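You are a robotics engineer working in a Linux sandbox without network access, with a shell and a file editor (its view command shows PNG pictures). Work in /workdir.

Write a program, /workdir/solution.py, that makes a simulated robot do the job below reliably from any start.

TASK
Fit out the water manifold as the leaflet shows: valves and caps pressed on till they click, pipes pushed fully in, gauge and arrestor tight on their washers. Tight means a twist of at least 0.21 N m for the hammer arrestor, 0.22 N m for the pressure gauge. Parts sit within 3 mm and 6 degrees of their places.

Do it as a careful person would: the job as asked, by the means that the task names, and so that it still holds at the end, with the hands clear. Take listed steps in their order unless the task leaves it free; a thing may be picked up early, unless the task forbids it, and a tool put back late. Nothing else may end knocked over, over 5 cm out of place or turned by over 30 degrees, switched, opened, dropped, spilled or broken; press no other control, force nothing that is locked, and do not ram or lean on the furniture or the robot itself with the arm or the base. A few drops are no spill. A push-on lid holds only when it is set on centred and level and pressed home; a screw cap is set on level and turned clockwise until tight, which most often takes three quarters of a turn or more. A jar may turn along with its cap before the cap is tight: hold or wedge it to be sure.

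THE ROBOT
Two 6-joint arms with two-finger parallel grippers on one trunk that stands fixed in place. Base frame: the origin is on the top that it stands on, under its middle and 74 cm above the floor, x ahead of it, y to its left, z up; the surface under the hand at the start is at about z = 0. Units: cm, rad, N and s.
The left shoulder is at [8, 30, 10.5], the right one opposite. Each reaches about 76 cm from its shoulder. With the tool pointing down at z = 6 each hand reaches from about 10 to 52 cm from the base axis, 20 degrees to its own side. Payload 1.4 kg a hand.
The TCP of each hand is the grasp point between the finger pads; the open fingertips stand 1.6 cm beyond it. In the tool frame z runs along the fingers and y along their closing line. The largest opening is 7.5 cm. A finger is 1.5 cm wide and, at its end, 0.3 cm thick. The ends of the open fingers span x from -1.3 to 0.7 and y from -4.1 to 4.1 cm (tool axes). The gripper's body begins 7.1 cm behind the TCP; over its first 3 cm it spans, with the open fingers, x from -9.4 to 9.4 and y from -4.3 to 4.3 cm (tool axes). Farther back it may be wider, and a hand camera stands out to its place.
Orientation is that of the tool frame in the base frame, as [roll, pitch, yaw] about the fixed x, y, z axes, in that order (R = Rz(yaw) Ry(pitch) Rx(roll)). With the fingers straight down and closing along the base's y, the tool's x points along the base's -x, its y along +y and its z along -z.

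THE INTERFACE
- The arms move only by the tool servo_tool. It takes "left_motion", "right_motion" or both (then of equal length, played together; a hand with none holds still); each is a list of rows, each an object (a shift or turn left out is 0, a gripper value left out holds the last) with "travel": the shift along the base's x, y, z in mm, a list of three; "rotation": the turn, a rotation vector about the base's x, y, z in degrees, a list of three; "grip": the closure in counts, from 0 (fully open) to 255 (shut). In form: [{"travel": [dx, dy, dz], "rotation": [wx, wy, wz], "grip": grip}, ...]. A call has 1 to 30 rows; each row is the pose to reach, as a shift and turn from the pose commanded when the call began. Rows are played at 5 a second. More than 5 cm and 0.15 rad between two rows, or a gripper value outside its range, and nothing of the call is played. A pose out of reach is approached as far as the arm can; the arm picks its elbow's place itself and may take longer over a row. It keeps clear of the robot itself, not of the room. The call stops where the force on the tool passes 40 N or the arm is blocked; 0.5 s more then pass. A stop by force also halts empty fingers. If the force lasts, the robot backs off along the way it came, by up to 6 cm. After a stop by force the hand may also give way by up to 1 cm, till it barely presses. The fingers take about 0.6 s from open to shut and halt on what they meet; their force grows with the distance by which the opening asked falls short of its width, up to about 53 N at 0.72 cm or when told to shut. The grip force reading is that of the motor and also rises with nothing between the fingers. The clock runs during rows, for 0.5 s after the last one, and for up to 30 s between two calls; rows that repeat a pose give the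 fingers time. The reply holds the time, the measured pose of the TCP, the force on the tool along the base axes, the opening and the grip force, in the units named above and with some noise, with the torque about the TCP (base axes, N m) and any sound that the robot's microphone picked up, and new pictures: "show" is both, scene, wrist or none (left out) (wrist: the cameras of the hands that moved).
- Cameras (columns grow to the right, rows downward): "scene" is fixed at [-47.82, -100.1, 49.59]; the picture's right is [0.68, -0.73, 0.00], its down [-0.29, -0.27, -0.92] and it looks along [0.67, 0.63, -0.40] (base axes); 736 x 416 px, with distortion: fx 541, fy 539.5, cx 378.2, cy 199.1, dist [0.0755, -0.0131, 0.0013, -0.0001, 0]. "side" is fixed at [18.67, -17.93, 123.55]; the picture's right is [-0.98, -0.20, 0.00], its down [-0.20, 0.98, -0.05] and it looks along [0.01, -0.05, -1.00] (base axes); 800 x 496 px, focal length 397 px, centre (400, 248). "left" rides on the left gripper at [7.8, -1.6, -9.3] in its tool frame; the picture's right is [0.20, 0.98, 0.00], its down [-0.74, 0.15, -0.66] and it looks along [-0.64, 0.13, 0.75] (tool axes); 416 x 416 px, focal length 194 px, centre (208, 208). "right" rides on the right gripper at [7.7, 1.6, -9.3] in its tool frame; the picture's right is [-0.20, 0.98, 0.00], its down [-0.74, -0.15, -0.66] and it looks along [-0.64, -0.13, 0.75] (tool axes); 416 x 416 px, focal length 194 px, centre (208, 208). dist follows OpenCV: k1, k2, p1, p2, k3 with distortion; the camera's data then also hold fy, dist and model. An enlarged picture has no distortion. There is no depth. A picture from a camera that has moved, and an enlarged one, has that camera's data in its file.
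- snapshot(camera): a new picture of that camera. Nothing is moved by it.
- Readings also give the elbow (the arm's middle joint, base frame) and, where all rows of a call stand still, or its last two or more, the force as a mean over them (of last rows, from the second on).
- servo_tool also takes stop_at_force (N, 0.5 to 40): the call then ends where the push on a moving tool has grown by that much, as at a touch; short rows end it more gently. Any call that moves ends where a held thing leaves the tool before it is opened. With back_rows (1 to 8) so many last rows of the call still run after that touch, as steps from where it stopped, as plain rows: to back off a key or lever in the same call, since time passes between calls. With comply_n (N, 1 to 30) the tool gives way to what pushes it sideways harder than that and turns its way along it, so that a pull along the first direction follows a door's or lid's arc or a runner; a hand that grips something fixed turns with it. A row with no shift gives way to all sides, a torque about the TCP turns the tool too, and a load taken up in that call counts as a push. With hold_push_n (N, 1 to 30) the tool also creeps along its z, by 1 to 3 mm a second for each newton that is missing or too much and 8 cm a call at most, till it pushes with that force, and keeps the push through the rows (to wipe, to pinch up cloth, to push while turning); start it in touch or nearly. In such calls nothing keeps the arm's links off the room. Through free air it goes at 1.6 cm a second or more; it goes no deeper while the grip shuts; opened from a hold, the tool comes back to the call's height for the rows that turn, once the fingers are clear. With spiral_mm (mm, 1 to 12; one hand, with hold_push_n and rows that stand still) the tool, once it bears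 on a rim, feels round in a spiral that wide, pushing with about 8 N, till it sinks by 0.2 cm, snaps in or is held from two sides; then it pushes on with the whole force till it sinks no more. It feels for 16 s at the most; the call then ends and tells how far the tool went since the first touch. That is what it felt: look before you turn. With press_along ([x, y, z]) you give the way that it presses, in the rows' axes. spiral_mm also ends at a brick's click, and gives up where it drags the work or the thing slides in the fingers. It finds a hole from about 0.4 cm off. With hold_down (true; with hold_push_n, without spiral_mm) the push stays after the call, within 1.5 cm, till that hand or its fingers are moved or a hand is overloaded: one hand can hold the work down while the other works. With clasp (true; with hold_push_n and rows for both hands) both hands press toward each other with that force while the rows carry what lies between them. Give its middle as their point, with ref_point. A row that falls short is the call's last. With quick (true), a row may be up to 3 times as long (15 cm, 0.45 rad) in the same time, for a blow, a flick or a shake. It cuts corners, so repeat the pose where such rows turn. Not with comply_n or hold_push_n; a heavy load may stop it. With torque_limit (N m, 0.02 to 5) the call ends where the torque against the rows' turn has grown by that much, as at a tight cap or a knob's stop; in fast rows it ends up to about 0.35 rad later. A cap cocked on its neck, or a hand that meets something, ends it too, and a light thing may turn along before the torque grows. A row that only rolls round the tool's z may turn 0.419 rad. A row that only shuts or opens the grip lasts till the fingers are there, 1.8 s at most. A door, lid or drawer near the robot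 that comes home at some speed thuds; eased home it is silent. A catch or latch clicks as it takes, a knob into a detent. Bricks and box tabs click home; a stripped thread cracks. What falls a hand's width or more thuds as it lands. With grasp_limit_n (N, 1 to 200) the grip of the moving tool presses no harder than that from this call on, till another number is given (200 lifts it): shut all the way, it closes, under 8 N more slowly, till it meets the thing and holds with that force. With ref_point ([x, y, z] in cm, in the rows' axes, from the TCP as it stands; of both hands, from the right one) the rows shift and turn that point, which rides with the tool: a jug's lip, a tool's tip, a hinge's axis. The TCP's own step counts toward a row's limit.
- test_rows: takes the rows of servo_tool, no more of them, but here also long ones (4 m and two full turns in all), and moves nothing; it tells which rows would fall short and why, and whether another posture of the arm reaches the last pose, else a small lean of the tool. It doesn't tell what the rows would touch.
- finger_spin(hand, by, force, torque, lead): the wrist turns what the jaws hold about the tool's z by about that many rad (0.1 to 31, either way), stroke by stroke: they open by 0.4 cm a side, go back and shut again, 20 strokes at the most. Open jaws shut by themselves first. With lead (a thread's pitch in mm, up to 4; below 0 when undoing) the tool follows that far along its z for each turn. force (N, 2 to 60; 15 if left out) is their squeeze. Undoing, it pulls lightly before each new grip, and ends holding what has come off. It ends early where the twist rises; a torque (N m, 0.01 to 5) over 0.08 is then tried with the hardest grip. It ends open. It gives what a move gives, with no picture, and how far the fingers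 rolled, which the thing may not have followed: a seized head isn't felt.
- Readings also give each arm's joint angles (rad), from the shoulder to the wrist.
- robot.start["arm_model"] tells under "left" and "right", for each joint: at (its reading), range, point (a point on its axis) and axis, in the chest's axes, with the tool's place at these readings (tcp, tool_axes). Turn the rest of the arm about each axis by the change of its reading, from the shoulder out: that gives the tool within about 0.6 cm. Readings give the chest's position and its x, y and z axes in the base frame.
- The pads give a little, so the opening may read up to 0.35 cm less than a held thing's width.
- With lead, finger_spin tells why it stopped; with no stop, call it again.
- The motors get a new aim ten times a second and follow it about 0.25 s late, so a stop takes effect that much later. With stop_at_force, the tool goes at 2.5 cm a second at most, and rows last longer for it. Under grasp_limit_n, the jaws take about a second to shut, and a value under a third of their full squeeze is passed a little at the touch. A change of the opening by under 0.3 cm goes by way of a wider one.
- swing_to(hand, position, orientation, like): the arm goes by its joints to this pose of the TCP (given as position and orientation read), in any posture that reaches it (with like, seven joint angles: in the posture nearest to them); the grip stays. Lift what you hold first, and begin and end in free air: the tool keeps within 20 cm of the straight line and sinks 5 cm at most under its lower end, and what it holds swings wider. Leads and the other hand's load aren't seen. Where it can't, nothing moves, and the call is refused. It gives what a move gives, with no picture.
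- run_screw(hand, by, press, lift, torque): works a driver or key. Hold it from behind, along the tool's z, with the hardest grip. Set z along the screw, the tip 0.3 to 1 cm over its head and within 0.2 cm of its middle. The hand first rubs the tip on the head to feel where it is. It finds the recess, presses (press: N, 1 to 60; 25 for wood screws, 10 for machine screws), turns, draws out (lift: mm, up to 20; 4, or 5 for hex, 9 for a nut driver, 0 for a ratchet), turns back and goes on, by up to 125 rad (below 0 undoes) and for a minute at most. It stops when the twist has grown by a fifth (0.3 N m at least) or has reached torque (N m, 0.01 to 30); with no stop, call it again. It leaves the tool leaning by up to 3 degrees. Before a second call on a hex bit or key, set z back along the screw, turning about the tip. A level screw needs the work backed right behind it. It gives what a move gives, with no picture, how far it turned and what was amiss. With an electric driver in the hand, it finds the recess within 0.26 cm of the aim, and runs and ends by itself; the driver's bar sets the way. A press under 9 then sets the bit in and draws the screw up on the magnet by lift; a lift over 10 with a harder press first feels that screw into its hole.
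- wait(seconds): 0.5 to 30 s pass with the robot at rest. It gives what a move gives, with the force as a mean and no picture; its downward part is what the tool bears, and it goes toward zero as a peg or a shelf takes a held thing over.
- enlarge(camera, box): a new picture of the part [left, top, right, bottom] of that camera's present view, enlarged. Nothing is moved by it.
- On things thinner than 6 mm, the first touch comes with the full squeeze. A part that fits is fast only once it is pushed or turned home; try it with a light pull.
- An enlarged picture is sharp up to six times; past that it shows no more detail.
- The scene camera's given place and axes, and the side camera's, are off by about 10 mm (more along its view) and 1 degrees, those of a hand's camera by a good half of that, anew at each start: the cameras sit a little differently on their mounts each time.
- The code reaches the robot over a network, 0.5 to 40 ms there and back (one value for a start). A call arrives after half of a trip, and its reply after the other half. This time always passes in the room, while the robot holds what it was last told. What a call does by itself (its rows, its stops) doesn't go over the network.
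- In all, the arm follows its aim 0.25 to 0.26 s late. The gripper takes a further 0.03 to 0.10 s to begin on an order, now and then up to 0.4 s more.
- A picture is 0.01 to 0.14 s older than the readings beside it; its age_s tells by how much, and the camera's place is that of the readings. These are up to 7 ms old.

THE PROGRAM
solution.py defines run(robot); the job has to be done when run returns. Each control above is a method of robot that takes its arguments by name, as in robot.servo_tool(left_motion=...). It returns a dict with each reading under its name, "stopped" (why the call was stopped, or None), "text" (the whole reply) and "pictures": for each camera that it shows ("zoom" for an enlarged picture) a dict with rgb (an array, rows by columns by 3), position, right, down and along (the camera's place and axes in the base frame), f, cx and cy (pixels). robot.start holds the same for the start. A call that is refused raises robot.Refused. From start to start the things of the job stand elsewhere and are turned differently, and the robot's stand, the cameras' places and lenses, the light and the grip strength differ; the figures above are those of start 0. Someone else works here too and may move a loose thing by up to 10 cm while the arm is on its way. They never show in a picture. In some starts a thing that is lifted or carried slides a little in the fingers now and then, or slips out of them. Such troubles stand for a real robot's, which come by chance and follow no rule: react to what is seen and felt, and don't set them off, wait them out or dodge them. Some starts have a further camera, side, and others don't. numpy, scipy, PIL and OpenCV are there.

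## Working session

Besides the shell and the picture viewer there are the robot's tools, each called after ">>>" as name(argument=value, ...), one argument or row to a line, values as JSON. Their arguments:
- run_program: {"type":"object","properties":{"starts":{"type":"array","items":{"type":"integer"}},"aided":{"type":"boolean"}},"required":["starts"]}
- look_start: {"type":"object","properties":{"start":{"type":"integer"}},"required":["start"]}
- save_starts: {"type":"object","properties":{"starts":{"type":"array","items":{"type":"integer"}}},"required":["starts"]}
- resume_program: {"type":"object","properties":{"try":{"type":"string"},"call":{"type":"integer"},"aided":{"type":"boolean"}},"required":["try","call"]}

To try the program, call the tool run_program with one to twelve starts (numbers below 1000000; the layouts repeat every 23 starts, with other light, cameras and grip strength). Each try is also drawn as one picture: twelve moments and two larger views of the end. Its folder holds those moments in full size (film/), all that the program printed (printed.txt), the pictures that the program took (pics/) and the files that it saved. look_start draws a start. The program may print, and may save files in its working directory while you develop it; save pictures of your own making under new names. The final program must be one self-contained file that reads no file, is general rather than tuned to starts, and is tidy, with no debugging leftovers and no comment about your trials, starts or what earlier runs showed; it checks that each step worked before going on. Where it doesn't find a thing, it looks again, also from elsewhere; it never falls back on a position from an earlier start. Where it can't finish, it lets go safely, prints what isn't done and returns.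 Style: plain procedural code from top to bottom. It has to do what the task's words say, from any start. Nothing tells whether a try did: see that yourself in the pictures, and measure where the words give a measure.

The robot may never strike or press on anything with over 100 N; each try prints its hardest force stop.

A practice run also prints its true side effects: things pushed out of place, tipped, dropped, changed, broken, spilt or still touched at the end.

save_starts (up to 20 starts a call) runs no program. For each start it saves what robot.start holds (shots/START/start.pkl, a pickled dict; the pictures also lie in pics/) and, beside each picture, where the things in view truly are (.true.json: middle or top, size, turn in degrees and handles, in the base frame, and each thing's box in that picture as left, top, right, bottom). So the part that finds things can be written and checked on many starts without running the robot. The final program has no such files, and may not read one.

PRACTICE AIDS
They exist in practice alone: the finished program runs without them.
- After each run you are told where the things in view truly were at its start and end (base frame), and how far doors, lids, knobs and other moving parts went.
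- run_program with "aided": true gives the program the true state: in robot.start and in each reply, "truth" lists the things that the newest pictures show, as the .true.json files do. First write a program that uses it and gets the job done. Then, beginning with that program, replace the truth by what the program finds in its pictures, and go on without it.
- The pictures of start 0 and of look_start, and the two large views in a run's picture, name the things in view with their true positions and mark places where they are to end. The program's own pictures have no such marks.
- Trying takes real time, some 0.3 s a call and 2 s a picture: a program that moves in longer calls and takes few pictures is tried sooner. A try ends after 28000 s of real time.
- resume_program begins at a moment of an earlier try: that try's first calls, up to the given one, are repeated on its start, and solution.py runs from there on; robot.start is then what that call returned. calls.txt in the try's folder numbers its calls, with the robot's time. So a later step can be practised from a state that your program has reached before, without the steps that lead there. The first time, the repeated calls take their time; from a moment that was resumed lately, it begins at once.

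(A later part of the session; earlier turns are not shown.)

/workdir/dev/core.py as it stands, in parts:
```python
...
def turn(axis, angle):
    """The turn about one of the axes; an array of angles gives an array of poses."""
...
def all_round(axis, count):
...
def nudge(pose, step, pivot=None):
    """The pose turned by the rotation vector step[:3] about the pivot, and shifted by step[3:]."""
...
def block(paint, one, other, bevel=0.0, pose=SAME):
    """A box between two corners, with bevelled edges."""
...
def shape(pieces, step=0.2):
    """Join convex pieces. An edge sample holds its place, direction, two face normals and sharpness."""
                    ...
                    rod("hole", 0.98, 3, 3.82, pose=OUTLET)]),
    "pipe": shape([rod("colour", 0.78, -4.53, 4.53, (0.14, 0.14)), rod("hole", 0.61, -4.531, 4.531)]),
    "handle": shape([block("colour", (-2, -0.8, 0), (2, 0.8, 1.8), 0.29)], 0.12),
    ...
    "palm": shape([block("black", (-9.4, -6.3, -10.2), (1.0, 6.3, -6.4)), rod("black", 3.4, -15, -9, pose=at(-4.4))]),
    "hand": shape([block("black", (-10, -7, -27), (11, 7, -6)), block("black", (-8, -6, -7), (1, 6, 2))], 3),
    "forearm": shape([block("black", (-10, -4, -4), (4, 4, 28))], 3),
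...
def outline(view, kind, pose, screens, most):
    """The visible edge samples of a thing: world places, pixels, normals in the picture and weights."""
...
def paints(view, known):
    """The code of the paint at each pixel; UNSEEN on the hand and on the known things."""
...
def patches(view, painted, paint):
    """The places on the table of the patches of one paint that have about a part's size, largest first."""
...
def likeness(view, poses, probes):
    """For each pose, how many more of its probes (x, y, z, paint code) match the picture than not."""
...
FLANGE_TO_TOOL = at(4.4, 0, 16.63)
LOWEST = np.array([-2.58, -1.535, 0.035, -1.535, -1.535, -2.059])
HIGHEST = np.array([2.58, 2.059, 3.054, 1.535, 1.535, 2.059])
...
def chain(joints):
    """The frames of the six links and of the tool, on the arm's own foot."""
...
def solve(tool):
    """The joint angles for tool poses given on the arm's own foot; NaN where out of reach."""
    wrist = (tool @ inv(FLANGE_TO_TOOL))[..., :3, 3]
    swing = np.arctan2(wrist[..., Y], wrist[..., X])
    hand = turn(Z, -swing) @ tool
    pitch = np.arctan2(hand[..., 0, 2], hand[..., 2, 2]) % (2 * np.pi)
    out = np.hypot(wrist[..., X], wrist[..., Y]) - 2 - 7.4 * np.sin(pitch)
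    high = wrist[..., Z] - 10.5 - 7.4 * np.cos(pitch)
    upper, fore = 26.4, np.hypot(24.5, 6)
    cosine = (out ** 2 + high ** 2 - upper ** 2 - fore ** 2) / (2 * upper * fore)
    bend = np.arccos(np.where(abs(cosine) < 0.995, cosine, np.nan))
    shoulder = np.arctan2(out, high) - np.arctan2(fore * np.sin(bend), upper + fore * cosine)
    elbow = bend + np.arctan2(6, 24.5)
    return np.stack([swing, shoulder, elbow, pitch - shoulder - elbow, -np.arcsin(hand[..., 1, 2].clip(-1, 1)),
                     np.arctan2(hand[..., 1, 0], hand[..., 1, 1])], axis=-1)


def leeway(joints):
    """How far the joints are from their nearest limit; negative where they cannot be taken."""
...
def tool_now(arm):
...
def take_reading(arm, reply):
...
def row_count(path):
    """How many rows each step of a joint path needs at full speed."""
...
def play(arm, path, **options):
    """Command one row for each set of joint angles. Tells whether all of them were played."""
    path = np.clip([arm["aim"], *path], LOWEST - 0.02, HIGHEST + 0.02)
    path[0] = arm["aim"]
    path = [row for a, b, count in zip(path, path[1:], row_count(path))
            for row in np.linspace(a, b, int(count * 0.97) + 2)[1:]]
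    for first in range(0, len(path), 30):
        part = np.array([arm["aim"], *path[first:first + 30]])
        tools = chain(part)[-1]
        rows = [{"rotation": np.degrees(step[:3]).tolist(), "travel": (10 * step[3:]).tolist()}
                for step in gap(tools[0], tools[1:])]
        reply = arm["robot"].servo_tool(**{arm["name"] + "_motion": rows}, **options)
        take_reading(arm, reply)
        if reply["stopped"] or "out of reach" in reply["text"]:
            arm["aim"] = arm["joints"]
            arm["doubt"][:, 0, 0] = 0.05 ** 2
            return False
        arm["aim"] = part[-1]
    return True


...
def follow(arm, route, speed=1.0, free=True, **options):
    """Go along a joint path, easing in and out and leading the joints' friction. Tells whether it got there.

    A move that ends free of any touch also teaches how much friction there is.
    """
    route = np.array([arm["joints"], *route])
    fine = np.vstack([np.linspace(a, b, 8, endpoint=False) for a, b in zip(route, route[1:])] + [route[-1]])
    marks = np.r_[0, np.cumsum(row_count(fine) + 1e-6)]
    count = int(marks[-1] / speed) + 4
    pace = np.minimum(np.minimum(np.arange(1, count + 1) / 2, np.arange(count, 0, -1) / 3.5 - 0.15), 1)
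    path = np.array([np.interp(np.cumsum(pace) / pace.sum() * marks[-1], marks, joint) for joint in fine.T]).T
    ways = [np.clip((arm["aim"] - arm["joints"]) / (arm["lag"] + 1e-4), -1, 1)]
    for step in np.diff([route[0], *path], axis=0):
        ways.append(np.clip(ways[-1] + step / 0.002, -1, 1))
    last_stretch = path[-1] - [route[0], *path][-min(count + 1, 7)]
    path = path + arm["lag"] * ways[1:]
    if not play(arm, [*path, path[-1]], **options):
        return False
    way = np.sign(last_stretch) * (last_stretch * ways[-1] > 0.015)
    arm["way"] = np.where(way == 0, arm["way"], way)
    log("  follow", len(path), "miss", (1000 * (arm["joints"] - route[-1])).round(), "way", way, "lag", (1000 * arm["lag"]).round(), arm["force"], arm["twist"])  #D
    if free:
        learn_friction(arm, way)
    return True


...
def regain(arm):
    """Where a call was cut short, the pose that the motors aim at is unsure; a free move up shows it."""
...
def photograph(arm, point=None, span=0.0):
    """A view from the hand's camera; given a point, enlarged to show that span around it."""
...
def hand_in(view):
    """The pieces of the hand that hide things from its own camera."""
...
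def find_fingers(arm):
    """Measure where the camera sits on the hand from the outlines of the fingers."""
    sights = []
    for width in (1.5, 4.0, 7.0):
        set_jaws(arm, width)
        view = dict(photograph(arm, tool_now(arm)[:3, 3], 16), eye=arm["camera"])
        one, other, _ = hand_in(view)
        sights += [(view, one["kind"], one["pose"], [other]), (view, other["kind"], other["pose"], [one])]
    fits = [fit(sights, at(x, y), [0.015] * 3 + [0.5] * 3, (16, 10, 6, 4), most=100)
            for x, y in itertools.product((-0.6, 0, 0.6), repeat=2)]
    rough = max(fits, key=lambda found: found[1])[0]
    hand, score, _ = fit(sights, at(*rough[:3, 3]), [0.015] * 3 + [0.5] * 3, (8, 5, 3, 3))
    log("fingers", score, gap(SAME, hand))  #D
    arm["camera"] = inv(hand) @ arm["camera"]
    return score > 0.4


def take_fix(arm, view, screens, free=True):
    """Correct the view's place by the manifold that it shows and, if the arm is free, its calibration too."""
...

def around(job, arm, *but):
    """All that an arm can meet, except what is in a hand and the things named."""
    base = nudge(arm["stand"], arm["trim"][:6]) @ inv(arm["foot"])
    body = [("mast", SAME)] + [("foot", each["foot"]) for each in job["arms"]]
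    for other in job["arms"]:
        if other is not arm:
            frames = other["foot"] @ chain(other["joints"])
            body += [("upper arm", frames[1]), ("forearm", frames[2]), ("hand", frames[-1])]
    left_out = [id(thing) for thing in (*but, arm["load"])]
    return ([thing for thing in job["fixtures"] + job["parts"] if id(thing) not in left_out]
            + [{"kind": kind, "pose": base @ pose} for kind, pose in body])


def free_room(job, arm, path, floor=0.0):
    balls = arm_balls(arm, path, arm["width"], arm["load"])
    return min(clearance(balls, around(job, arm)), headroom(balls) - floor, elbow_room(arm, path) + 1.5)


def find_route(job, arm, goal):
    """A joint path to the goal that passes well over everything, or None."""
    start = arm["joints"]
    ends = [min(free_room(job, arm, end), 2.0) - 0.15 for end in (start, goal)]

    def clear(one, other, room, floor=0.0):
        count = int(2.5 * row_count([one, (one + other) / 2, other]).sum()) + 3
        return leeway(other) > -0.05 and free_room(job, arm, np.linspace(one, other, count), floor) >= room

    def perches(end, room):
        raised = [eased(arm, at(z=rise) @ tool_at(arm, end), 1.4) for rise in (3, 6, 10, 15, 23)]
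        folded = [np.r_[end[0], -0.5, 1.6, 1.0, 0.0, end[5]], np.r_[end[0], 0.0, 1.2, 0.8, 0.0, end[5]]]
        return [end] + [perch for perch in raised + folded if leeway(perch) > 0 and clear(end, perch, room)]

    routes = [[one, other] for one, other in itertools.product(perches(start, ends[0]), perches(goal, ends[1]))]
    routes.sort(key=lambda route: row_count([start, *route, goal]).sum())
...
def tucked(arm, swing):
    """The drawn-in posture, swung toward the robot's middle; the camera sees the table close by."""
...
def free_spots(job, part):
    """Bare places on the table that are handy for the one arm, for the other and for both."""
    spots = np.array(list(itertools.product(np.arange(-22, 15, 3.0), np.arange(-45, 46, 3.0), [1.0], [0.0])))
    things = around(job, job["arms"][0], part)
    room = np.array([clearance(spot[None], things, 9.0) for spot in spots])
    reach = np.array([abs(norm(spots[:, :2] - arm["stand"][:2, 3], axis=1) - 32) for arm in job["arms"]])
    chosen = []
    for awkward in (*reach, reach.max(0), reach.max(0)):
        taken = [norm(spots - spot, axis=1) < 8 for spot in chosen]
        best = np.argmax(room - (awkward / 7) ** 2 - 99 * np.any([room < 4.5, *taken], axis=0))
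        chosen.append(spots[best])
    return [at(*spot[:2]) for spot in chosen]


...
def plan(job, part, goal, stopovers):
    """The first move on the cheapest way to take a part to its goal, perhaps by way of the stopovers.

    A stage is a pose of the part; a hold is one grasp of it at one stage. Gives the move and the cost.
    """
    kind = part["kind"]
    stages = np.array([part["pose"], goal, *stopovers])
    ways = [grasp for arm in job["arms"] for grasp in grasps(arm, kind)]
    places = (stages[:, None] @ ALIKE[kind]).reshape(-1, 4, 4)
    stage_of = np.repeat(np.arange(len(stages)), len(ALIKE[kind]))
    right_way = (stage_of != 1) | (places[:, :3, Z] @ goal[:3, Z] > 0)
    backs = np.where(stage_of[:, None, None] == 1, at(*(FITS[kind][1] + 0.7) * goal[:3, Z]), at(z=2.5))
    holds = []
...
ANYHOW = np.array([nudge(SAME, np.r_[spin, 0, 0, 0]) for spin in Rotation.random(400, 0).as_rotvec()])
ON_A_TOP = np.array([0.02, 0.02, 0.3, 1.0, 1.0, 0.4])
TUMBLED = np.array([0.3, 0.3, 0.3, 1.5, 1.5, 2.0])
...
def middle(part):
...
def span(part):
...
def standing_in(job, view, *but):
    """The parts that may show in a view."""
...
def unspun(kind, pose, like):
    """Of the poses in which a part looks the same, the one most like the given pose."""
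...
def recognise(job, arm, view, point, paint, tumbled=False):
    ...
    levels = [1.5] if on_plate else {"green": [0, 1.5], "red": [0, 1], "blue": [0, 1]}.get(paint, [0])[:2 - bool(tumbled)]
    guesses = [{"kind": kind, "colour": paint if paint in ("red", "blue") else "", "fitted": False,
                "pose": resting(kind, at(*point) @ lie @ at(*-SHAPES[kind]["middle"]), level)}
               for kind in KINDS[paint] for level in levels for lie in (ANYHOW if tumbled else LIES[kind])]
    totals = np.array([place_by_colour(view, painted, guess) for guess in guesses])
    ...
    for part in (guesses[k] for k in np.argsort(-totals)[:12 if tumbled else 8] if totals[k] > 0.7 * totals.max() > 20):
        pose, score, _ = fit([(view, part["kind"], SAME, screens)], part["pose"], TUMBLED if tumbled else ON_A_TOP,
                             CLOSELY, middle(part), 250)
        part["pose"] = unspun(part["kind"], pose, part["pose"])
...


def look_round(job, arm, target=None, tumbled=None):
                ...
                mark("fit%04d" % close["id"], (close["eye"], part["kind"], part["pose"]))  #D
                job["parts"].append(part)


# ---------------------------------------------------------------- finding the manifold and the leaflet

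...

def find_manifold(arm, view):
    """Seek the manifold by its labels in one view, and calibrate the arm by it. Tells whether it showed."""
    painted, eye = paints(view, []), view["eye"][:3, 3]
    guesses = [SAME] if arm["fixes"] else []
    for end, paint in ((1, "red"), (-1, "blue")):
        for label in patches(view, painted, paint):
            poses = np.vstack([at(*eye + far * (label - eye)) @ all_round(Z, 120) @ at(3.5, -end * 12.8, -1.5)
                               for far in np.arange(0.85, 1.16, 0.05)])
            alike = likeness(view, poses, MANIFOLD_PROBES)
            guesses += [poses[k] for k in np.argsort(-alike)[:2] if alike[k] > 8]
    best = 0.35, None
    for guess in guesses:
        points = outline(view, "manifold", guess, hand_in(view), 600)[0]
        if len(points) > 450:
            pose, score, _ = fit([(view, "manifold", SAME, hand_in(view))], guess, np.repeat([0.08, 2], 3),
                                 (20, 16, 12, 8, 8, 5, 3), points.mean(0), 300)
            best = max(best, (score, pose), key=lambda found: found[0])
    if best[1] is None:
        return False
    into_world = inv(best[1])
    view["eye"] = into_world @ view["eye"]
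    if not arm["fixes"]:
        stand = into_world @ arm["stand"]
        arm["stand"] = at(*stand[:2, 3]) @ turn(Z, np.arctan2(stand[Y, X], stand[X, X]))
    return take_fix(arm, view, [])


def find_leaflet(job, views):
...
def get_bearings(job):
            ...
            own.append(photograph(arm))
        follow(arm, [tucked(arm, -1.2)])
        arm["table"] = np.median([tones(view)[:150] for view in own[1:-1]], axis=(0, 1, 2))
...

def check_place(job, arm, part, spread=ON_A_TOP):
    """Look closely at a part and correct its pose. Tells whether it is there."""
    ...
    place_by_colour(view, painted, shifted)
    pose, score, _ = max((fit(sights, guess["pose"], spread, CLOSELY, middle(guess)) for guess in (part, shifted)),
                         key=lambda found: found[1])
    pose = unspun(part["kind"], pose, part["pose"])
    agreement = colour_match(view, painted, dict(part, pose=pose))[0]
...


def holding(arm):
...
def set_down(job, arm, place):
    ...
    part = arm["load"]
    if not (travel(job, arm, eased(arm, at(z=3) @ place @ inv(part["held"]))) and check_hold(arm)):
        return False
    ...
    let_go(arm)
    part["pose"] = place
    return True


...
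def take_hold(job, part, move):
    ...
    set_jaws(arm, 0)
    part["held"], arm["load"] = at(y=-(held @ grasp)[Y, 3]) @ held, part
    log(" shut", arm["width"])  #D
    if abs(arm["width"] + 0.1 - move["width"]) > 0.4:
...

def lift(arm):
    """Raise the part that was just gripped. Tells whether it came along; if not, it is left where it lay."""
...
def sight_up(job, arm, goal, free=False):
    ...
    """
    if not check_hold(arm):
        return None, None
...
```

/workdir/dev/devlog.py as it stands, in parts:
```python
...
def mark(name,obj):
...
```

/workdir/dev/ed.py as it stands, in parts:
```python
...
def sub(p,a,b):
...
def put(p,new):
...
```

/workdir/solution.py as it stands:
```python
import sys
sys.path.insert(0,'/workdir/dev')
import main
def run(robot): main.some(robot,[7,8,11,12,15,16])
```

```bash
cd /workdir && cat dev/main.py dev/whole.py dev/devlog.py dev/ed.py dev/sm.py dev/lg dev/build.py; ls runs | tail -12
```

```text
import os; os.environ['OPENBLAS_NUM_THREADS']='1'
import core,devlog,pickle,glob,shutil,time
from core import *
def final(robot):
    P=[]
    for cam,box in (('side',None),('scene',None)):
        try: P.append(robot.snapshot(camera=cam)['pictures'][cam])
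        except Exception: pass
    job=devlog.unmark(sorted(glob.glob('marks/*_job.pkl'))[-1])[0]; a=job['arms'][0]; B=a['foot']@inv(nudge(a['stand'],a['trim'][:6]))
    for cam,p in zip(('side','scene')[-len(P):],list(P)):
        for y in (-12,12):
            d=apply(B,(-2,y,8))-p['position']; z=d@p['along']; u,v=p['cx']+p['f']*(d@p['right'])/z,p['cy']+p['f']*(d@p['down'])/z; h=15*p['f']/z
            try: P.append(robot.enlarge(camera=cam,box=[int(u-h),int(v-h),int(u+h),int(v+h)])['pictures']['zoom'])
            except Exception: pass
    pickle.dump(P,open('out.pkl','wb'))
def whole(robot):
    shutil.copy('/workdir/dev/core.py','core_used.py')
    robot=devlog.Spy(robot); core.run(robot); log("END",time.process_time()); final(robot)
def part(robot,path,last=18):
    robot=devlog.Spy(robot); job,n=devlog.unmark(sorted(glob.glob('/workdir/runs/'+path))[-1],robot)
    while n<last and do_step(job,n): n+=1
    travel(job, job["arms"][0], tucked(job["arms"][0], -1.2)); log('END',n); final(robot)
def some(robot,steps):
    shutil.copy('/workdir/dev/core.py','core_used.py'); robot=devlog.Spy(robot)
    job = {"arms": [new_arm(robot, "right"), new_arm(robot, "left")], "fixtures": [MANIFOLD], "parts": [], "setbacks": []}
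    assert get_bearings(job); sweep(job, [step[:2] for step in STEPS]); bad=[]
    for n in steps:
        if len(bad)<2 and not do_step(job,n): bad.append(n); log('FAILED',n)
    travel(job, job["arms"][0], tucked(job["arms"][0], -1.2)); log('END',bad,time.process_time()); print(bad); final(robot)
import sys
sys.path.insert(0,'/workdir/dev')
import main
def run(robot): main.whole(robot)
import pickle,os,time,numpy as np,cv2
np.set_printoptions(precision=2,suppress=True,linewidth=200)
cv2.setNumThreads(1)
S={'f':None,'n':0,'t':0.0,'calls':0,'on':False}
def log(*a):
    if S['on']:
        if S['f'] is None: S['f']=open('log.txt','w')
        print('%4d %6.1f'%(S['calls'],S['t']),*[round(float(x),3) if isinstance(x,(float,np.floating)) else x for x in a],file=S['f'],flush=True)
    elif S.get('echo'): print(*a)
def keep(view,arm,picture):
    view['id']=S['n']; S['n']+=1
    if S['on']:
        os.makedirs('views',exist_ok=True)
        pickle.dump(dict(view,arm=arm['name'],call=S['calls'],raw={k:v for k,v in picture.items() if k!='rgb'},truth=S.get('truth')),open('views/%04d.pkl'%view['id'],'wb'))
def mark(name,obj):
    if S['on']:
        os.makedirs('marks',exist_ok=True)
        class P(pickle.Pickler):
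            def persistent_id(s,o): return 'robot' if isinstance(o,Spy) else None
        P(open('marks/%04d_%s.pkl'%(S['calls'],name),'wb')).dump((obj,S['n']))
def unmark(path,robot=None):
    class U(pickle.Unpickler):
        def persistent_load(s,i): return robot
    obj,S['n']=U(open(path,'rb')).load(); S['calls']=int(os.path.basename(path)[:4]); return obj
SKIP=('left_','right_','chest','time_s','right joints','left joints','stops so far')
class Spy:
    def __init__(s,robot): s.r=robot; s.start=robot.start; s.Refused=robot.Refused; S['on']=True
    def __getattr__(s,k):
        def f(**kw):
            r=getattr(s.r,k)(**kw); S['calls']+=1; S['t']=r.get('time_s',S['t'])
            if r.get('pictures'): S['truth']=r.get('truth')
            t=[l for l in r.get('text','').split('\n') if l and not l.startswith(SKIP) and '.png' not in l]
            if t and k not in('snapshot','enlarge'): log('   >>',k,' | '.join(t)[:400])
            return r
        return f
import glob
def F(p): return glob.glob('/workdir/src/%s*.py'%p)[0] if '/' not in str(p) else p
def sub(p,a,b):
    p=F(p); t=open(p).read(); assert t.count(a)>=1,(p,a); open(p,'w').write(t.replace(a,b))
def put(p,new):
    "replace (or append) the top-level functions given in new"
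    import re
    p=F(p); t=open(p).read()
    for f in re.split(r'\n\n\n(?=def )',new.strip('\n')):
        name=re.match(r'def (\w+)',f).group(1); m=re.search(r'^def %s\(.*?\n\n\n'%name,t,re.S|re.M)
        t=t[:m.start()]+f+'\n\n\n'+t[m.end():] if m else t+f+'\n\n\n'
    open(p,'w').write(t)
def cut(p,*names):
    import re
    p=F(p); t=open(p).read()
    for name in names:
        m=re.search(r'^def %s\(.*?\n\n\n'%name,t,re.S|re.M); t=t[:m.start()]+t[m.end():]
    open(p,'w').write(t)
import sys,re; sys.path.insert(0,'/workdir/dev')
import glob
# one line per run: events per step. P plan, c close_in, h shut, s SIGHT, p push, ! snap, k stroke, t twist, f found, g gone, X stop, T thud, I in place
for a in sys.argv[1:]:
  for d in (sorted(glob.glob('/workdir/runs/%s_start*'%a)) if len(a)==3 and a[0]=='0' else sorted(glob.glob('/workdir/runs/'+(a if '_' in a else '*_start'+a)))[-1:]):
    o=''; on=False
    for l in open(d+'/log.txt'):
        w=l.split()
        if len(w)<3 or not w[0].isdigit(): continue
        k=w[2]
        if k=='STEP': o+=' [%s@%s]'%(w[3],w[0]); on=True
        elif k=='>>': o+='!' if 'snap' in l else 'T' if 'thud' in l else 'x' if 'torque grew' in l else '{%s}'%' '.join(w[4:])[:70]
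        elif k in('END','FAILED','ERROR'): o+=' '+' '.join(w[1:])
        elif on: o+={'close_in':'c','shut':'h','SIGHT':'s','push':'p','stroke':'k','twist':'t','found':'f','gone':'g','IN':'I','DOWN':'D','ASIDE':'A','LOST':'L'}.get(k,'')
    o=re.sub(r'([a-z])\1{2,}(?![^{]*})',lambda m:'%s%d'%(m.group(1),len(m.group(0))),o)
    print(d.split('/')[-1],o)
#!/bin/bash
# lg START [from to] : short log
d=$(ls -d /workdir/runs/*_start$1 2>/dev/null | tail -1); [[ $1 == *_* ]] && d=/workdir/runs/$1
awk -v a=${2:-0} -v b=${3:-99999} '$1>=a && $1<=b' $d/log.txt | grep -Ev "${4:-guess|follow|calibrate|travel|  fix|found}" | sed -E 's/ +/ /g; s/\[ /[/g; s/ \]/]/g; s/np.float64//g; s/([0-9]\.[0-9]{3})[0-9]+/\1/g' | cut -c1-${W:-170}
import glob,sys
t=''.join(open(f).read() for f in sorted(glob.glob('/workdir/src/[0-9]*.py'))).rstrip()+'\n'
open('/workdir/dev/core.py','w').write(t)
if 'final' in sys.argv:
    open('/workdir/solution.py','w').write(''.join(l for l in t.splitlines(True) if not l.rstrip().endswith('#D')))
015_start8
015_start9
016_start16
016_start20
017_start1
017_start2
018_start0
018_start2
018_start20
018_start3
018_start4
018_start7
```

```bash
cd /workdir && python dev/sm.py 018 017 | cut -c1-700; dev/lg 017_start1 0 9999 | grep -E "stroke|twist" | awk '{$2="";print}' | cut -c1-90 | tail -42
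```

```text
018_start0 
018_start2  [7@120]cchssp!psI [8@149]chssp!psI [11@176]cchssp10sI [12@216]c3hssp10sI [15@260]chssp8sI [16@292]
018_start20  [7@141]chss!psI [8@167]chss!psI [11@196]ch{left hand out of reach, approached as far as the arm can: row 24 (row } [11@219]cchssp15sI [12@264]fchssp10sI [15@302]chssp7sI [16@333]cchssp6sI 445.9 END [] 47.546
018_start3  [7@138]chssp!psI [8@166]chssp!psI [11@193]cchssp10sI [12@235]chssp11sI [15@274]cchssp7sI [16@308]ch [16@327]ch [16@346]cch [16@369]ch [16@388]ch [16@409]ch [16@427]ch [16@448]ch [16@467]ch [16@487]ch [16@506]cch [16@529]ch [16@547]ch [16@568]ch 703.9 FAILED 16 710.3 END [16] 85.357
018_start4  [7@174]chssp!psI [8@208]ch [8@232]cchssp!psI [11@272]cchssp9sI [12@311]cchs9 [12@373]chs3p9{stopped in row 5 (right hand): the arm was blocked; the commanded pose}sI [15@414]c3hssp7sI [16@452]chssp7sI 516.5 END [] 58.304
018_start7  [7@128]chss!psI [8@155]cchssp!psI [11@184]cchssp9sI [12@223]cchssp10sI [15@264]chs9 [15@322]f [15@332]chssp7sI [16@370]cchs3p7sI 473.4 END [] 43.999
017_start1  [0@123]c5s6f [0@178]ccs6f [0@229]c5 [0@253] [0@262]c4s3I [1@297]c5s3I [2@334]c3s3k6xkttI [3@402]cs3kxkt5xkt5kkxkt5kxkt5xkt5kxkt3I [4@510]ccss!sI [5@537]ccss!sI [6@566]c4ss!sI [7@597]css!sI [8@623]cc [8@644]css!sI [9@672]f 962.6 END
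017_start2  [0@143]cs4I [1@173]c3s3I [2@202]fcs3k6xkt3I [3@305]ccs3k6xkttI [4@371]ccss!sI [5@398]css!sI [6@423]css!sI [7@449]css!sI [8@475]css!sI [9@501]ccss!sI [10@528]ccs7I [11@573]c5 [11@592]cc [11@608]c5 [11@625]cc [11@643]c5 [11@660]c4 [11@682]c5 [11@704]c5 [11@723]{right hand out of reach, approached as far as the arm can: row 19 (row} [11@726]c5 [11@745]c [11@759]cc [11@776]cc [11@792]cc 1121.8 END
395  stroke 17 17 41 59 25.3 False -0.12 [-2.5 -1.5 -0.1] 2.67 9.883
396  twist 0.24 [0.69 0.35 1.51 1.27 -0.01 0.25]
397  twist 0.54 [0.68 0.35 1.51 1.27 -0.01 0.28]
427  stroke 19 40 60 60 2.0 True 0.03 [-1.2 -1.7 1.4] 5.05 9.96
432  stroke 19 19 23 60 2.4 False -0.06 [2.1 0.6 1.4] 5.1 10.142
433  twist 0.05 [-0.59 0.2 1.68 1.26 -0.01 -1.5]
434  twist 0.09 [-0.59 0.21 1.68 1.26 -0.01 -1.44]
435  twist 0.11 [-0.6 0.22 1.66 1.26 -0.01 -1.37]
436  twist 0.11 [-0.6 0.24 1.65 1.26 -0.01 -1.29]
437  twist 0.1 [-0.6 0.24 1.64 1.26 -0.01 -1.23]
441  stroke 19 19 19 60 2.4 False -0.03 [0.2 -0.7 0.2] 5.05 9.736
442  twist 0.08 [-0.59 0.16 1.75 1.25 -0.01 -1.84]
443  twist 0.13 [-0.59 0.17 1.74 1.25 -0.01 -1.78]
444  twist 0.02 [-0.59 0.18 1.73 1.25 -0.01 -1.7]
445  twist 0.09 [-0.59 0.19 1.72 1.25 -0.01 -1.64]
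446  twist 0.07 [-0.59 0.2 1.71 1.25 -0.01 -1.57]
451  stroke 19 19 60 60 6.5 True 0.1 [1.5 -1.8 0.7] 5.05 9.668
457  stroke 19 19 60 60 10.6 True 0.06 [0.9 -2.5 2.] 5.1 9.808
462  stroke 19 19 54 60 14.1 False 0.01 [-0.7 1.6 -0.1] 5.08 9.629
463  twist 0.02 [-0.86 0.21 1.69 1.24 -0.01 1.38]
464  twist 0.1 [-0.86 0.2 1.71 1.23 -0.01 1.46]
465  twist 0.05 [-0.86 0.19 1.72 1.23 -0.01 1.52]
466  twist 0.1 [-0.86 0.18 1.74 1.23 -0.01 1.59]
467  twist 0.12 [-0.86 0.17 1.75 1.22 -0.01 1.66]
473  stroke 19 19 60 60 18.2 True 0.05 [-1.1 -1.2 1.] 5.1 9.485
478  stroke 19 19 26 60 18.9 False 0.03 [1. 0.8 1.8] 5.05 9.618
479  twist 0.06 [-0.6 0.25 1.65 1.25 0.01 -1.19]
480  twist 0.09 [-0.61 0.26 1.63 1.25 0.01 -1.14]
481  twist 0.1 [-0.61 0.27 1.62 1.25 0.01 -1.07]
482  twist 0.09 [-0.62 0.28 1.61 1.26 0.01 -0.99]
483  twist 0.07 [-0.62 0.29 1.59 1.26 0.01 -0.92]
487  stroke 19 19 19 60 18.9 False 0.01 [-0.4 1.5 -0.3] 5.1 9.294
488  twist 0.09 [-0.6 0.16 1.77 1.22 -0. -1.84]
489  twist 0.05 [-0.6 0.17 1.76 1.23 -0.01 -1.77]
490  twist 0.12 [-0.6 0.18 1.75 1.23 -0.01 -1.7]
491  twist 0.12 [-0.59 0.19 1.74 1.23 -0.01 -1.63]
492  twist 0.11 [-0.59 0.2 1.72 1.23 -0.01 -1.56]
497  stroke 19 19 60 60 23.0 True 0.06 [0. -1.6 -0.9] 5.1 9.169
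502  stroke 19 19 26 60 23.7 False -0.14 [2.9 0.7 2.] 5.05 9.471
503  twist 0.26 [-0.6 0.25 1.65 1.25 -0. -1.23]
504  twist 0.39 [-0.6 0.26 1.64 1.25 -0. -1.2]
505  twist 0.58 [-0.61 0.27 1.63 1.25 -0. -1.14]
```

```bash
cd /workdir && for s in 4 7 20 2; do echo == $s; dev/lg 018_start$s 0 9999 | grep -E "SIGHT pipe|IN PLACE pipe" | awk '{$2="";print}' | cut -c1-110; done
```

```text
== 4
291  SIGHT pipe [2.38 -0.06 3.25] [0.59 -0.9 -0.35] drift [-0.1 0.01 -0.01] [1. 0.8 1.4]
295  SIGHT pipe [-0.08 0.04 1.93] [0.22 1.58 -0.39] drift [0.01 -0.08 -0.02] [-3.9 0.6 -1.2]
307  SIGHT pipe [0.45 -0.31 0.17] [0.62 0.31 -2.95] drift [-0. -0.1 0.04] [-0.5 1.3 -3.4]
311  IN PLACE pipe 190 0.455 0.751 [0. -1.88 0.11 -0.2 0.02 -0.02]
332  SIGHT pipe [2.04 -0.17 2.8] [-0.06 -0.34 -0.17] drift [0.01 0.05 0.] [3.8 -2.2 1.7]
336  SIGHT pipe [0.04 0.07 2.31] [0.56 1.71 -0.52] drift [0.08 0.02 -0.02] [-5.6 -0.2 -1.3]
340  SIGHT pipe [-0.08 0.03 2.3] [0.58 2.1 -0.36] drift [0.09 0.02 0.01] [-4.7 0.2 -2.2]
344  SIGHT pipe [0.15 -0. 2.16] [0.15 1.56 -0.43] drift [0.05 0. -0.01] [-4.1 0.7 0.7]
348  SIGHT pipe [0.17 0. 2.23] [0.04 1.17 -0.2] drift [0.07 0.02 -0.01] [-4.3 -1.3 -1.1]
352  SIGHT pipe [-0.15 0.03 2.32] [0.46 1.38 -0.24] drift [0.07 0.01 0.01] [-5.3 -0.8 -2.5]
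356  SIGHT pipe [0.21 -0.01 2.31] [0.35 0.75 -0.24] drift [0.09 -0. -0.01] [-4.9 -0.2 -1.4]
360  SIGHT pipe [-0.36 -0.01 2.33] [0.37 2.25 -0.04] drift [0.11 0.02 0.01] [-5. -1.8 -2.6]
364  SIGHT pipe [0.17 -0.02 2.24] [0.15 1.59 -0.58] drift [0.06 0.02 -0.03] [-5.8 0.9 -0.2]
389  SIGHT pipe [1.83 -0.2 3.15] [-0.11 0.92 -0.58] drift [-0.04 0.04 -0.03] [1.7 -0.1 1.9]
393  SIGHT pipe [-0.4 -0.04 2.16] [0.21 -0.54 0.18] drift [0.06 0.06 0.04] [-3.7 0.6 -2.4]
397  SIGHT pipe [0.11 -0.01 1.77] [0.06 0.42 -0.09] drift [0.02 0.07 0.] [-2.9 -1.1 -2.3]
410  SIGHT pipe [0.19 -0.01 0.01] [0.03 -0.12 0.13] drift [0.01 0.07 0.] [-0.87 -1.28 -0.14]
414  IN PLACE pipe 232 0.465 0.799 [-0. -1.68 0.49 -0.2 0. -0.01]
== 7
203  SIGHT pipe [1.83 -0.28 2.97] [0.01 0.58 -1.39] drift [0. 0.04 -0.03] [1.2 1.1 1.1]
207  SIGHT pipe [0.03 0.06 1.91] [-0.24 -0.52 0.26] drift [0.05 -0.06 0.04] [-4.3 -0.2 -2.2]
219  SIGHT pipe [0.45 -0.32 -0.] [-0.34 -0.29 -2.38] drift [0.01 -0.07 -0.] [-0.8 0.3 0.5]
223  IN PLACE pipe 117 0.484 0.758 [-0. -1.92 -0.06 -0.04 0.02 -0.03]
243  SIGHT pipe [1.81 0.05 3.07] [-0.1 -0.61 -0.19] drift [0.02 0.04 0.01] [1.8 1.1 1.9]
247  SIGHT pipe [-0.06 -0.08 1.65] [-0.35 0.17 0.07] drift [0.08 0.01 -0.02] [-2.8 -0.9 -2.]
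260  SIGHT pipe [0.48 0.03 -0.08] [-0.46 -2.1 0.49] drift [0.08 0.01 0.01] [-0.5 0. -0.8]
264  IN PLACE pipe 131 0.472 0.773 [-0. -1.69 0.43 -0.02 -0.01 -0.01]
== 20
238  SIGHT pipe [1.84 -0.24 2.73] [0.35 -1.34 -0.79] drift [-0. 0.01 -0.] [2.2 -2.1 1.2]
242  SIGHT pipe [0.21 -0.09 2.] [-0.62 0.03 0.62] drift [0.09 0.05 0.04] [-3.9 2.5 -0.6]
260  SIGHT pipe [0.44 0.33 -0.07] [0.39 -1.21 1.68] drift [0.09 0.08 0.01] [-3.7 2.1 -2.1]
264  IN PLACE pipe 136 0.53 0.775 [-0. -0.05 -0.46 -0.17 0.01 -0.01]
281  SIGHT pipe [1.9 -0.01 2.97] [-0.45 -0.41 0.07] drift [-0.01 -0.01 -0.02] [2.1 -1.4 1.4]
285  SIGHT pipe [0.18 -0.06 1.89] [-0.09 -0.73 -0.74] drift [0.04 0.02 0.01] [-2.4 3.4 -2.5]
298  SIGHT pipe [0.44 0.32 -0.06] [0.46 -1.19 1.73] drift [0.01 0.05 0.06] [-1.2 1.9 -1.1]
302  IN PLACE pipe 149 0.555 0.792 [0.01 -1.85 -0.07 -0.06 0.01 -0.01]
== 2
195  SIGHT pipe [2.21 0.03 3.22] [-0.17 0.51 -0.07] drift [0.05 -0.01 -0.02] [2.1 1.7 2.1]
199  SIGHT pipe [0.12 -0.02 1.6] [-0.05 -1.1 -0.68] drift [0.09 -0.06 0.01] [-2.3 -0.5 -1.5]
212  SIGHT pipe [0.53 -0.13 -0.07] [0.07 -1.9 -0.84] drift [0.06 -0.05 0.04] [-0.7 0.5 0.5]
216  IN PLACE pipe 110 0.539 0.756 [0.01 -1.75 -0.24 -0.05 0.02 -0.02]
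239  SIGHT pipe [1.91 -0.22 3.16] [-0.34 0.11 -0.39] drift [0.04 -0.04 0.02] [2.7 0.3 1.5]
243  SIGHT pipe [0.16 -0. 1.98] [0.41 0.3 0.26] drift [0.1 0.01 -0.] [-4. -1.2 -1.5]
256  SIGHT pipe [0.52 -0.29 0.01] [-0.04 -0.53 -3.05] drift [0.05 -0.02 0.01] [1.3 -0.6 -1.5]
260  IN PLACE pipe 125 0.552 0.753 [0.01 -1.52 -0.24 -0.01 0.04 -0.01]
```

```bash
cd /workdir && cat > /tmp/e1.py <<'EOF'
import sys; sys.path.insert(0,'dev')
from ed import *
sub(20,'rod("colour", 0.78, -4.53, 4.53, (0.14, 0.14)), rod("hole", 0.61, -4.531, 4.531)','rod("colour", 0.805, -4.548, 4.548, (0.2, 0.2)), rod("hole", 0.592, -4.549, 4.549)')
sub(68,'ON_A_TOP = np.array([0.02, 0.02,','ON_A_TOP = np.array([0.002, 0.002,')
sub(68,'"fitted": False,\n','"fitted": False,\n                "spread": TUMBLED if tumbled else ON_A_TOP,\n')
sub(68,'''part["pose"], TUMBLED if tumbled else ON_A_TOP,
                             CLOSELY, middle(part), 250)''','''part["pose"], part["spread"], CLOSELY,
                             middle(part), 250)''')
sub(68,'''                job["parts"].append(part)
''','''                job["parts"].append(part)
            else:
                job["hints"].append((paint, points[0]))
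''')
sub(78,'def check_place(job, arm, part, spread=ON_A_TOP):','def check_place(job, arm, part):')
sub(78,'''    pose, score, _ = max((fit(sights, guess["pose"], spread, CLOSELY, middle(guess)) for guess in (part, shifted)),
                         key=lambda found: found[1])
''','''    pose, score, _ = best_of(fit(sights, guess["pose"], part["spread"], CLOSELY, middle(guess))
                             for guess in (part, shifted))
''')
put(30,'''
def best_of(fits):
    return max(fits, key=lambda found: found[1])
''')
sub(50,'max(fits, key=lambda found: found[1])[0]','best_of(fits)[0]')
# arm geometry
sub(40,'LOWEST = np.array([-2.58, -1.535, 0.035,','LOWEST = np.array([-2.58, -1.535, 0.32,')
sub(40,'np.where(abs(cosine) < 0.995, cosine, np.nan)','np.where(abs(cosine) < 1.01, cosine.clip(-1, 1), np.nan)')
sub(40,'''        reply = arm["robot"].servo_tool(**{arm["name"] + "_motion": rows}, **options)
        take_reading(arm, reply)
''','''        try:
            reply = arm["robot"].servo_tool(**{arm["name"] + "_motion": rows}, **options)
        except arm["robot"].Refused:
            log("ERROR refused")  #D
            return False
        take_reading(arm, reply)
''')
sub(40,'''    route = np.array([arm["joints"], *route])
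    fine''','''    route = np.array([arm["joints"], *route])
    if np.isnan(route).any():
        return False
    fine''')
put(60,'''
def around(job, arm, *but):
    """All that an arm can meet while the other one is parked, except its own load and the things named."""
    base = nudge(arm["stand"], arm["trim"][:6]) @ inv(arm["foot"])
    body = [("mast", SAME)] + [("foot", each["foot"]) for each in job["arms"]]
    for other in job["arms"]:
        if other is not arm:
            frames = other["foot"] @ chain(parked(other))
            body += [("upper arm", frames[1]), ("forearm", frames[2]), ("hand", frames[-1])]
    left_out = [id(thing) for thing in (*but, arm["load"])]
    return ([thing for thing in job["fixtures"] + job["parts"] if id(thing) not in left_out]
            + [{"kind": kind, "pose": base @ pose} for kind, pose in body])


def travel(job, arm, goal):
    """Take an arm to a posture, once the other arm is parked. Tells whether it got there."""
    for mover in sorted(job["arms"], key=lambda each: each is arm):
        target = goal if mover is arm else parked(mover)
        if mover is arm or abs(mover["joints"] - target).max() > 0.2:
            regain(mover)
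            route = find_route(job, mover, target) if leeway(target) > -0.02 else None
            log(" travel", mover["name"], target, route and row_count([mover["joints"], *route]))  #D
            arrived = route is not None and follow(mover, route, 0.8 if mover["load"] else 1.0)
            regain(mover)
            if not arrived:
                log("ERROR travel")  #D
                return False
    return True


def parked(arm):
    return tucked(arm, -1.2)
''')
sub(75,'follow(arm, [tucked(arm, -1.2)])','follow(arm, [parked(arm)])')
sub(20,'''"hand": shape([block("black", (-10, -7, -27), (11, 7, -6)), block("black", (-8, -6, -7), (1, 6, 2))], 3),''','''"hand": shape([block("black", (-11, -8, -27), (12, 8, -6)), block("black", (-9, -7, -7), (2, 7, 2))], 3),''')
sub(65,'''    reach = np.array([abs(norm(spots[:, :2] - arm["stand"][:2, 3], axis=1) - 32) for arm in job["arms"]])
    chosen = []
''','''    distances = np.array([norm(spots[:, :2] - arm["stand"][:2, 3], axis=1) for arm in job["arms"]])
    reach, cramped, chosen = abs(distances - 32), (room < 4.5) | (distances.min(0) < 20), []
''')
sub(65,'np.any([room < 4.5, *taken], axis=0)','np.any([cramped, *taken], axis=0)')
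put(75,'''
def find_manifold(arm, view):
    """Seek the manifold by its labels in one view, and calibrate the arm by it. Tells whether it showed."""
    painted, eye = paints(view, []), view["eye"][:3, 3]
    guesses, fits = [SAME], [(None, 0.35, None)]
    for end, paint in ((1, "red"), (-1, "blue")):
        for label in patches(view, painted, paint):
            poses = np.vstack([at(*eye + far * (label - eye)) @ all_round(Z, 120) @ at(3.5, -end * along, -1.5)
                               for far in np.arange(0.85, 1.16, 0.05) for along in (9.8, 12.8, 15.8)])
            alike = likeness(view, poses, MANIFOLD_PROBES)
            guesses += [poses[k] for k in np.argsort(-alike)[:2] if alike[k] > 8]
    for guess in guesses:
        points = outline(view, "manifold", guess, hand_in(view), 600)[0]
        if len(points) > 450:
            found = fit([(view, "manifold", SAME, hand_in(view))], guess, np.repeat([0.08, 2], 3),
                        (20, 16, 12, 8, 8, 5, 3), points.mean(0), 300)
            if likeness(view, found[0][None], MANIFOLD_PROBES)[0] > 0:
                fits.append(found)
    pose = best_of(fits)[0]
    if pose is None:
        return False
    view["eye"] = inv(pose) @ view["eye"]
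    if not arm["fixes"]:
        stand = inv(pose) @ arm["stand"]
        arm["stand"] = at(*stand[:2, 3]) @ turn(Z, np.arctan2(stand[Y, X], stand[X, X]))
    return take_fix(arm, view, [])
''')
put(78,'''
def check_hold(job, arm):
    """Measure how the part sits between the fingers, where it may have slid. Tells whether it is there."""
    if not holding(arm):
        log("LOST")  #D
        return False
    part, tool = arm["load"], tool_now(arm)
    part["pose"] = tool @ part["held"]
    view = photograph(arm, middle(part), span(part))
    others = [dict(thing, pose=inv(tool) @ thing["pose"]) for thing in [MANIFOLD] + standing_in(job, view, part)]
    view["eye"] = arm["camera"]
    sights, pivot = [(view, part["kind"], SAME, hand_in(view) + others)], np.zeros(3)
    held, score, _ = fit(sights, part["gripped"], IN_HAND / 4, CLOSELY[1:], pivot)
    fits = [(0.04, fit(sights, part["held"], IN_HAND, CLOSELY, pivot))]
    if max(score, fits[0][1][1]) < 0.42:
        fits += [(0.1, fit(sights, at(x, 0, z) @ turn(Y, swing) @ part["held"], IN_HAND, CLOSELY, pivot, 250))
                 for x, z, swing in itertools.product((-0.5, 0, 0.5), (-0.4, 0.6), (-0.3, 0, 0.3))]
    if arm["width"] < 1:
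        fits += [(0.02, fit(sights, part["held"] @ turn(Z, spin), IN_HAND.clip(0.1), CLOSELY, pivot, 250))
                 for spin in np.linspace(-0.8, 0.8, 7)]
    margin, (slid, better, _) = max(fits, key=lambda pair: pair[1][1] - pair[0])
    first = score  #D
    if better > score + margin:
        held, score = slid, better
        part["gripped"] = unspun(part["kind"], slid, part["held"])
    held = unspun(part["kind"], held, part["held"])
    log(" check_hold", part["kind"], view["id"], first, better, "SLID" if score == better else "", gap(part["held"], held) * ([57.3] * 3 + [1] * 3), held[:3, 3], arm["width"])  #D
    mark("fit%04d" % view["id"], (view["eye"], part["kind"], held))  #D
    mark("hold%04d" % view["id"], (dict(part), others))  #D
    if score < 0.2:
        return False
    part["held"], part["pose"] = held, tool @ held
    return True
''')
sub(78,'and check_hold(arm)','and check_hold(job, arm)')
sub(78,'def lift(arm):','def lift(job, arm):')
sub(78,'''    part["held"], arm["load"] = at(y=-(held @ grasp)[Y, 3]) @ held, part
''','''    part["held"] = part["gripped"] = at(y=-(held @ grasp)[Y, 3]) @ held
    arm["load"] = part
''')
sub(78,'''    part["pose"] = place
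    return True''','''    part.update(pose=place, spread=ON_A_TOP)
    log("DOWN", place[:3, 3])  #D
    return True''')
sub(78,'''    kind = part["kind"]
    if holding(arm):
        lies''','''    kind = part["kind"]
    log("ASIDE")  #D
    if holding(arm):
        lies''')
sub(80,'if not check_hold(arm):','if not check_hold(job, arm):')
EOF
python /tmp/e1.py; grep -n "check_hold" runs/018_start7/log.txt | awk '{$1="";$2="";print}' | sed -E 's/ +/ /g' | cut -c1-130 | head -40
```

```text
 150.2 check_hold valve 85 0.557 0.557 [-0.32 0.22 -0.22 0.04 0.01 -0. ] [0.24 0.01 4.11] 2.7
 155.5 check_hold valve 86 0.512 0.512 [-0.11 -0.06 -0.17 -0.02 0.01 0.02] [0.22 0.02 4.12] 2.7
 159.7 check_hold valve 88 0.537 0.537 [-0.08 0. -0.01 0. 0.01 -0. ] [0.23 0.03 4.12] 2.68
 162.7 check_hold valve 90 0.549 0.549 [-0.01 -0.03 0.14 -0. -0.01 0. ] [0.22 0.02 4.12] 2.68
 188.7 check_hold valve 97 0.53 0.53 [-1.04 -0.29 -2.03 0.05 0.01 0. ] [ 0.96 -0.02 3.34] 2.72
 193.3 check_hold valve 98 0.498 0.498 [ 0.13 0.06 0.27 -0.01 -0.02 0.02] [ 0.95 -0.04 3.36] 2.72
 197.4 check_hold valve 100 0.505 0.505 [-0.12 -0.06 -0.17 -0.01 0.01 0. ] [ 0.94 -0.03 3.36] 2.72
 201.9 check_hold valve 102 0.468 0.468 [ 0.1 0. 0.13 -0.01 -0. -0. ] [ 0.94 -0.03 3.36] 2.72
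 226.3 check_hold pipe 110 0.514 0.514 [-0.24 -1.74 -1.36 -0.35 0.08 0.16] [-2.67 0.09 1.33] 1.46
 229.9 check_hold pipe 111 0.581 0.581 [ 0.22 0.81 1.37 -0.06 -0.12 0.16] [-2.72 -0.04 1.49] 1.46
 233.7 check_hold pipe 113 0.581 0.581 [-0.03 -1.11 -0.19 -0.04 0.01 -0.05] [-2.76 -0.02 1.44] 1.46
 249.6 check_hold pipe 115 0.472 0.472 [ 0.34 0.02 2.48 0.26 -0.14 -0.35] [-2.5 -0.17 1.09] 1.46
 273.4 check_hold pipe 124 0.582 0.582 [ 0. -0.65 0.08 -0.04 -0.01 -0.05] [-0.96 -0.02 1.2 ] 1.46
 278.4 check_hold pipe 125 0.669 0.669 [ 0. -0.54 0.11 -0.05 -0.02 0.07] [-1.01 -0.04 1.27] 1.46
 282.6 check_hold pipe 127 0.662 0.662 [ 0. -0.21 0.02 -0.02 -0.01 0.03] [-1.04 -0.05 1.3 ] 1.46
 300.1 check_hold pipe 129 0.472 0.472 [ 0.03 -2.34 -0.63 0.11 0.06 -0.41] [-0.93 0. 0.89] 1.46
 319.5 check_hold handle 140 0.448 0.448 [ 0.52 -0.73 0.29 -0.05 -0.03 0.08] [ 0.31 -0.01 1.76] 3.92
 324.2 check_hold handle 141 0.496 0.496 [ 0.67 0.56 1. -0.07 0. 0.1 ] [ 0.24 -0.01 1.86] 3.92
 328.5 check_hold handle 143 0.384 0.432 [ 0.04 20.14 0.41 0.43 -0.02 -0.51] [ 0.67 -0.02 1.35] 3.92
 333.8 check_hold handle 145 0.45 0.45 [-0.1 4.01 -0.01 0.47 -0.02 -0.44] [ 1.14 -0.05 0.91] 3.92
 338.0 check_hold handle 147 0.459 0.459 [-0.13 -0.38 0.07 -0.02 0.01 0.01] [ 1.13 -0.03 0.92] 3.92
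 342.2 check_hold handle 149 0.462 0.462 [-0.21 1. -0.19 0.01 0. 0. ] [ 1.13 -0.03 0.93] 3.92
 346.5 check_hold handle 151 0.459 0.459 [-0.11 -0.44 -0.08 -0.03 0. 0.02] [ 1.11 -0.03 0.95] 3.92
 350.7 check_hold handle 153 0.478 0.478 [-0.03 -0.03 -0.04 0.01 -0. -0.01] [ 1.12 -0.03 0.94] 3.92
 354.9 check_hold handle 155 0.486 0.486 [-0.22 0.03 -0.26 0.01 0. -0.01] [ 1.13 -0.03 0.93] 3.92
 359.1 check_hold handle 157 0.464 0.464 [-0.25 -0.09 -0.28 -0. 0. 0. ] [ 1.13 -0.02 0.93] 3.92
 396.1 check_hold handle 178 0.493 0.493 [-0.25 -0.34 -0.12 -0.05 -0. 0.03] [-0.17 -0.03 1.97] 1.56
 400.7 check_hold handle 179 0.439 0.439 [-0.76 0.6 0.07 0.05 0.03 -0.05] [-0.12 0. 1.92] 1.56
 404.6 check_hold handle 181 0.412 0.412 [-0.29 0. -0.01 0.02 0.01 -0.02] [-0.1 0.01 1.9 ] 1.56
 416.9 check_hold handle 183 0.422 0.422 [ 0.02 0.19 -0.12 0. -0. 0.01] [-0.1 0.01 1.91] 1.56
 439.2 check_hold handle 190 0.363 0.363 [ 0.4 0.19 0.15 -0.08 -0.03 0.06] [ 0.52 -0.02 1.63] 1.56
 444.6 check_hold handle 191 0.369 0.422 [-0.28 0.42 0.57 0.25 0.05 -0.26] [0.77 0.02 1.36] 1.56
 449.1 check_hold handle 193 0.427 0.427 [-0.57 0.2 -0.05 -0.07 0.01 0.09] [0.7 0.03 1.45] 1.56
 453.4 check_hold handle 195 0.454 0.454 [-0.09 -0.04 -0.02 0. 0. 0. ] [0.7 0.03 1.46] 1.56
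 465.6 check_hold handle 197 0.475 0.475 [ 0.09 0. 0. -0. -0. 0. ] [0.7 0.03 1.46] 1.56
```

```bash
cd /workdir && cat dev/show.py | head -30; python dev/build.py; python dev/show.py 7 141 143 143r 190 191 191r
```

```text
import sys,os,glob,pickle; sys.path.insert(0,'/workdir/dev')
os.environ['OPENBLAS_NUM_THREADS']='1'
from core import *; from vw import sheet; import devlog
def rundir(s):
    s=str(s)
    return sorted(glob.glob('/workdir/runs/'+(s if '_' in s else '*_start'+s)))[-1]
def view(d,i): return pickle.load(open(f'{d}/views/{i:04d}.pkl','rb'))
def over(v,fits,k=2):
    im=cv2.resize(v['rgb'],None,fx=k,fy=k,interpolation=cv2.INTER_CUBIC)
    for eye,kind,pose in fits:
        w=dict(v,eye=eye)
        for u in (outline(w,kind,pose,hand_in(w),500)[1]+.5)*k-.5: cv2.circle(im,tuple(int(round(x)) for x in u),1,(0,255,0),-1)
    cv2.putText(im,str(v['id']),(5,15*k),0,.5*k,(255,255,0),k)
    return im
def truth(s):
    from ex import true_parts
    w=sorted([p['pose'][:2,3] for p in true_parts(s%23,SAME) if p['kind']=='washer'],key=lambda p:-p[1])
    yaw=np.pi/4 if s%23 in (9,16,19) else 0
    c=(w[0]+w[1])/2-apply(turn(Z,yaw),(-9,-36.5,0))[:2]
    if not yaw: c=np.round(c/5)*5
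    M=at(*c)@turn(Z,yaw)
    return M,true_parts(s%23,M)
if __name__=='__main__':
    os.system("rm -f /workdir/v/a.png")
    d=rundir(sys.argv[1]); ims=[]
    for a in sys.argv[2:]:
        i=int(a.rstrip('r')); ims.append(over(view(d,i),[] if a[-1]=='r' else [devlog.unmark(f) for f in glob.glob(f'{d}/marks/*_fit{i:04d}*.pkl')]))
    c=min(4,len(ims)); sheet(ims,c,'a',.5 if c>2 else .75)
```

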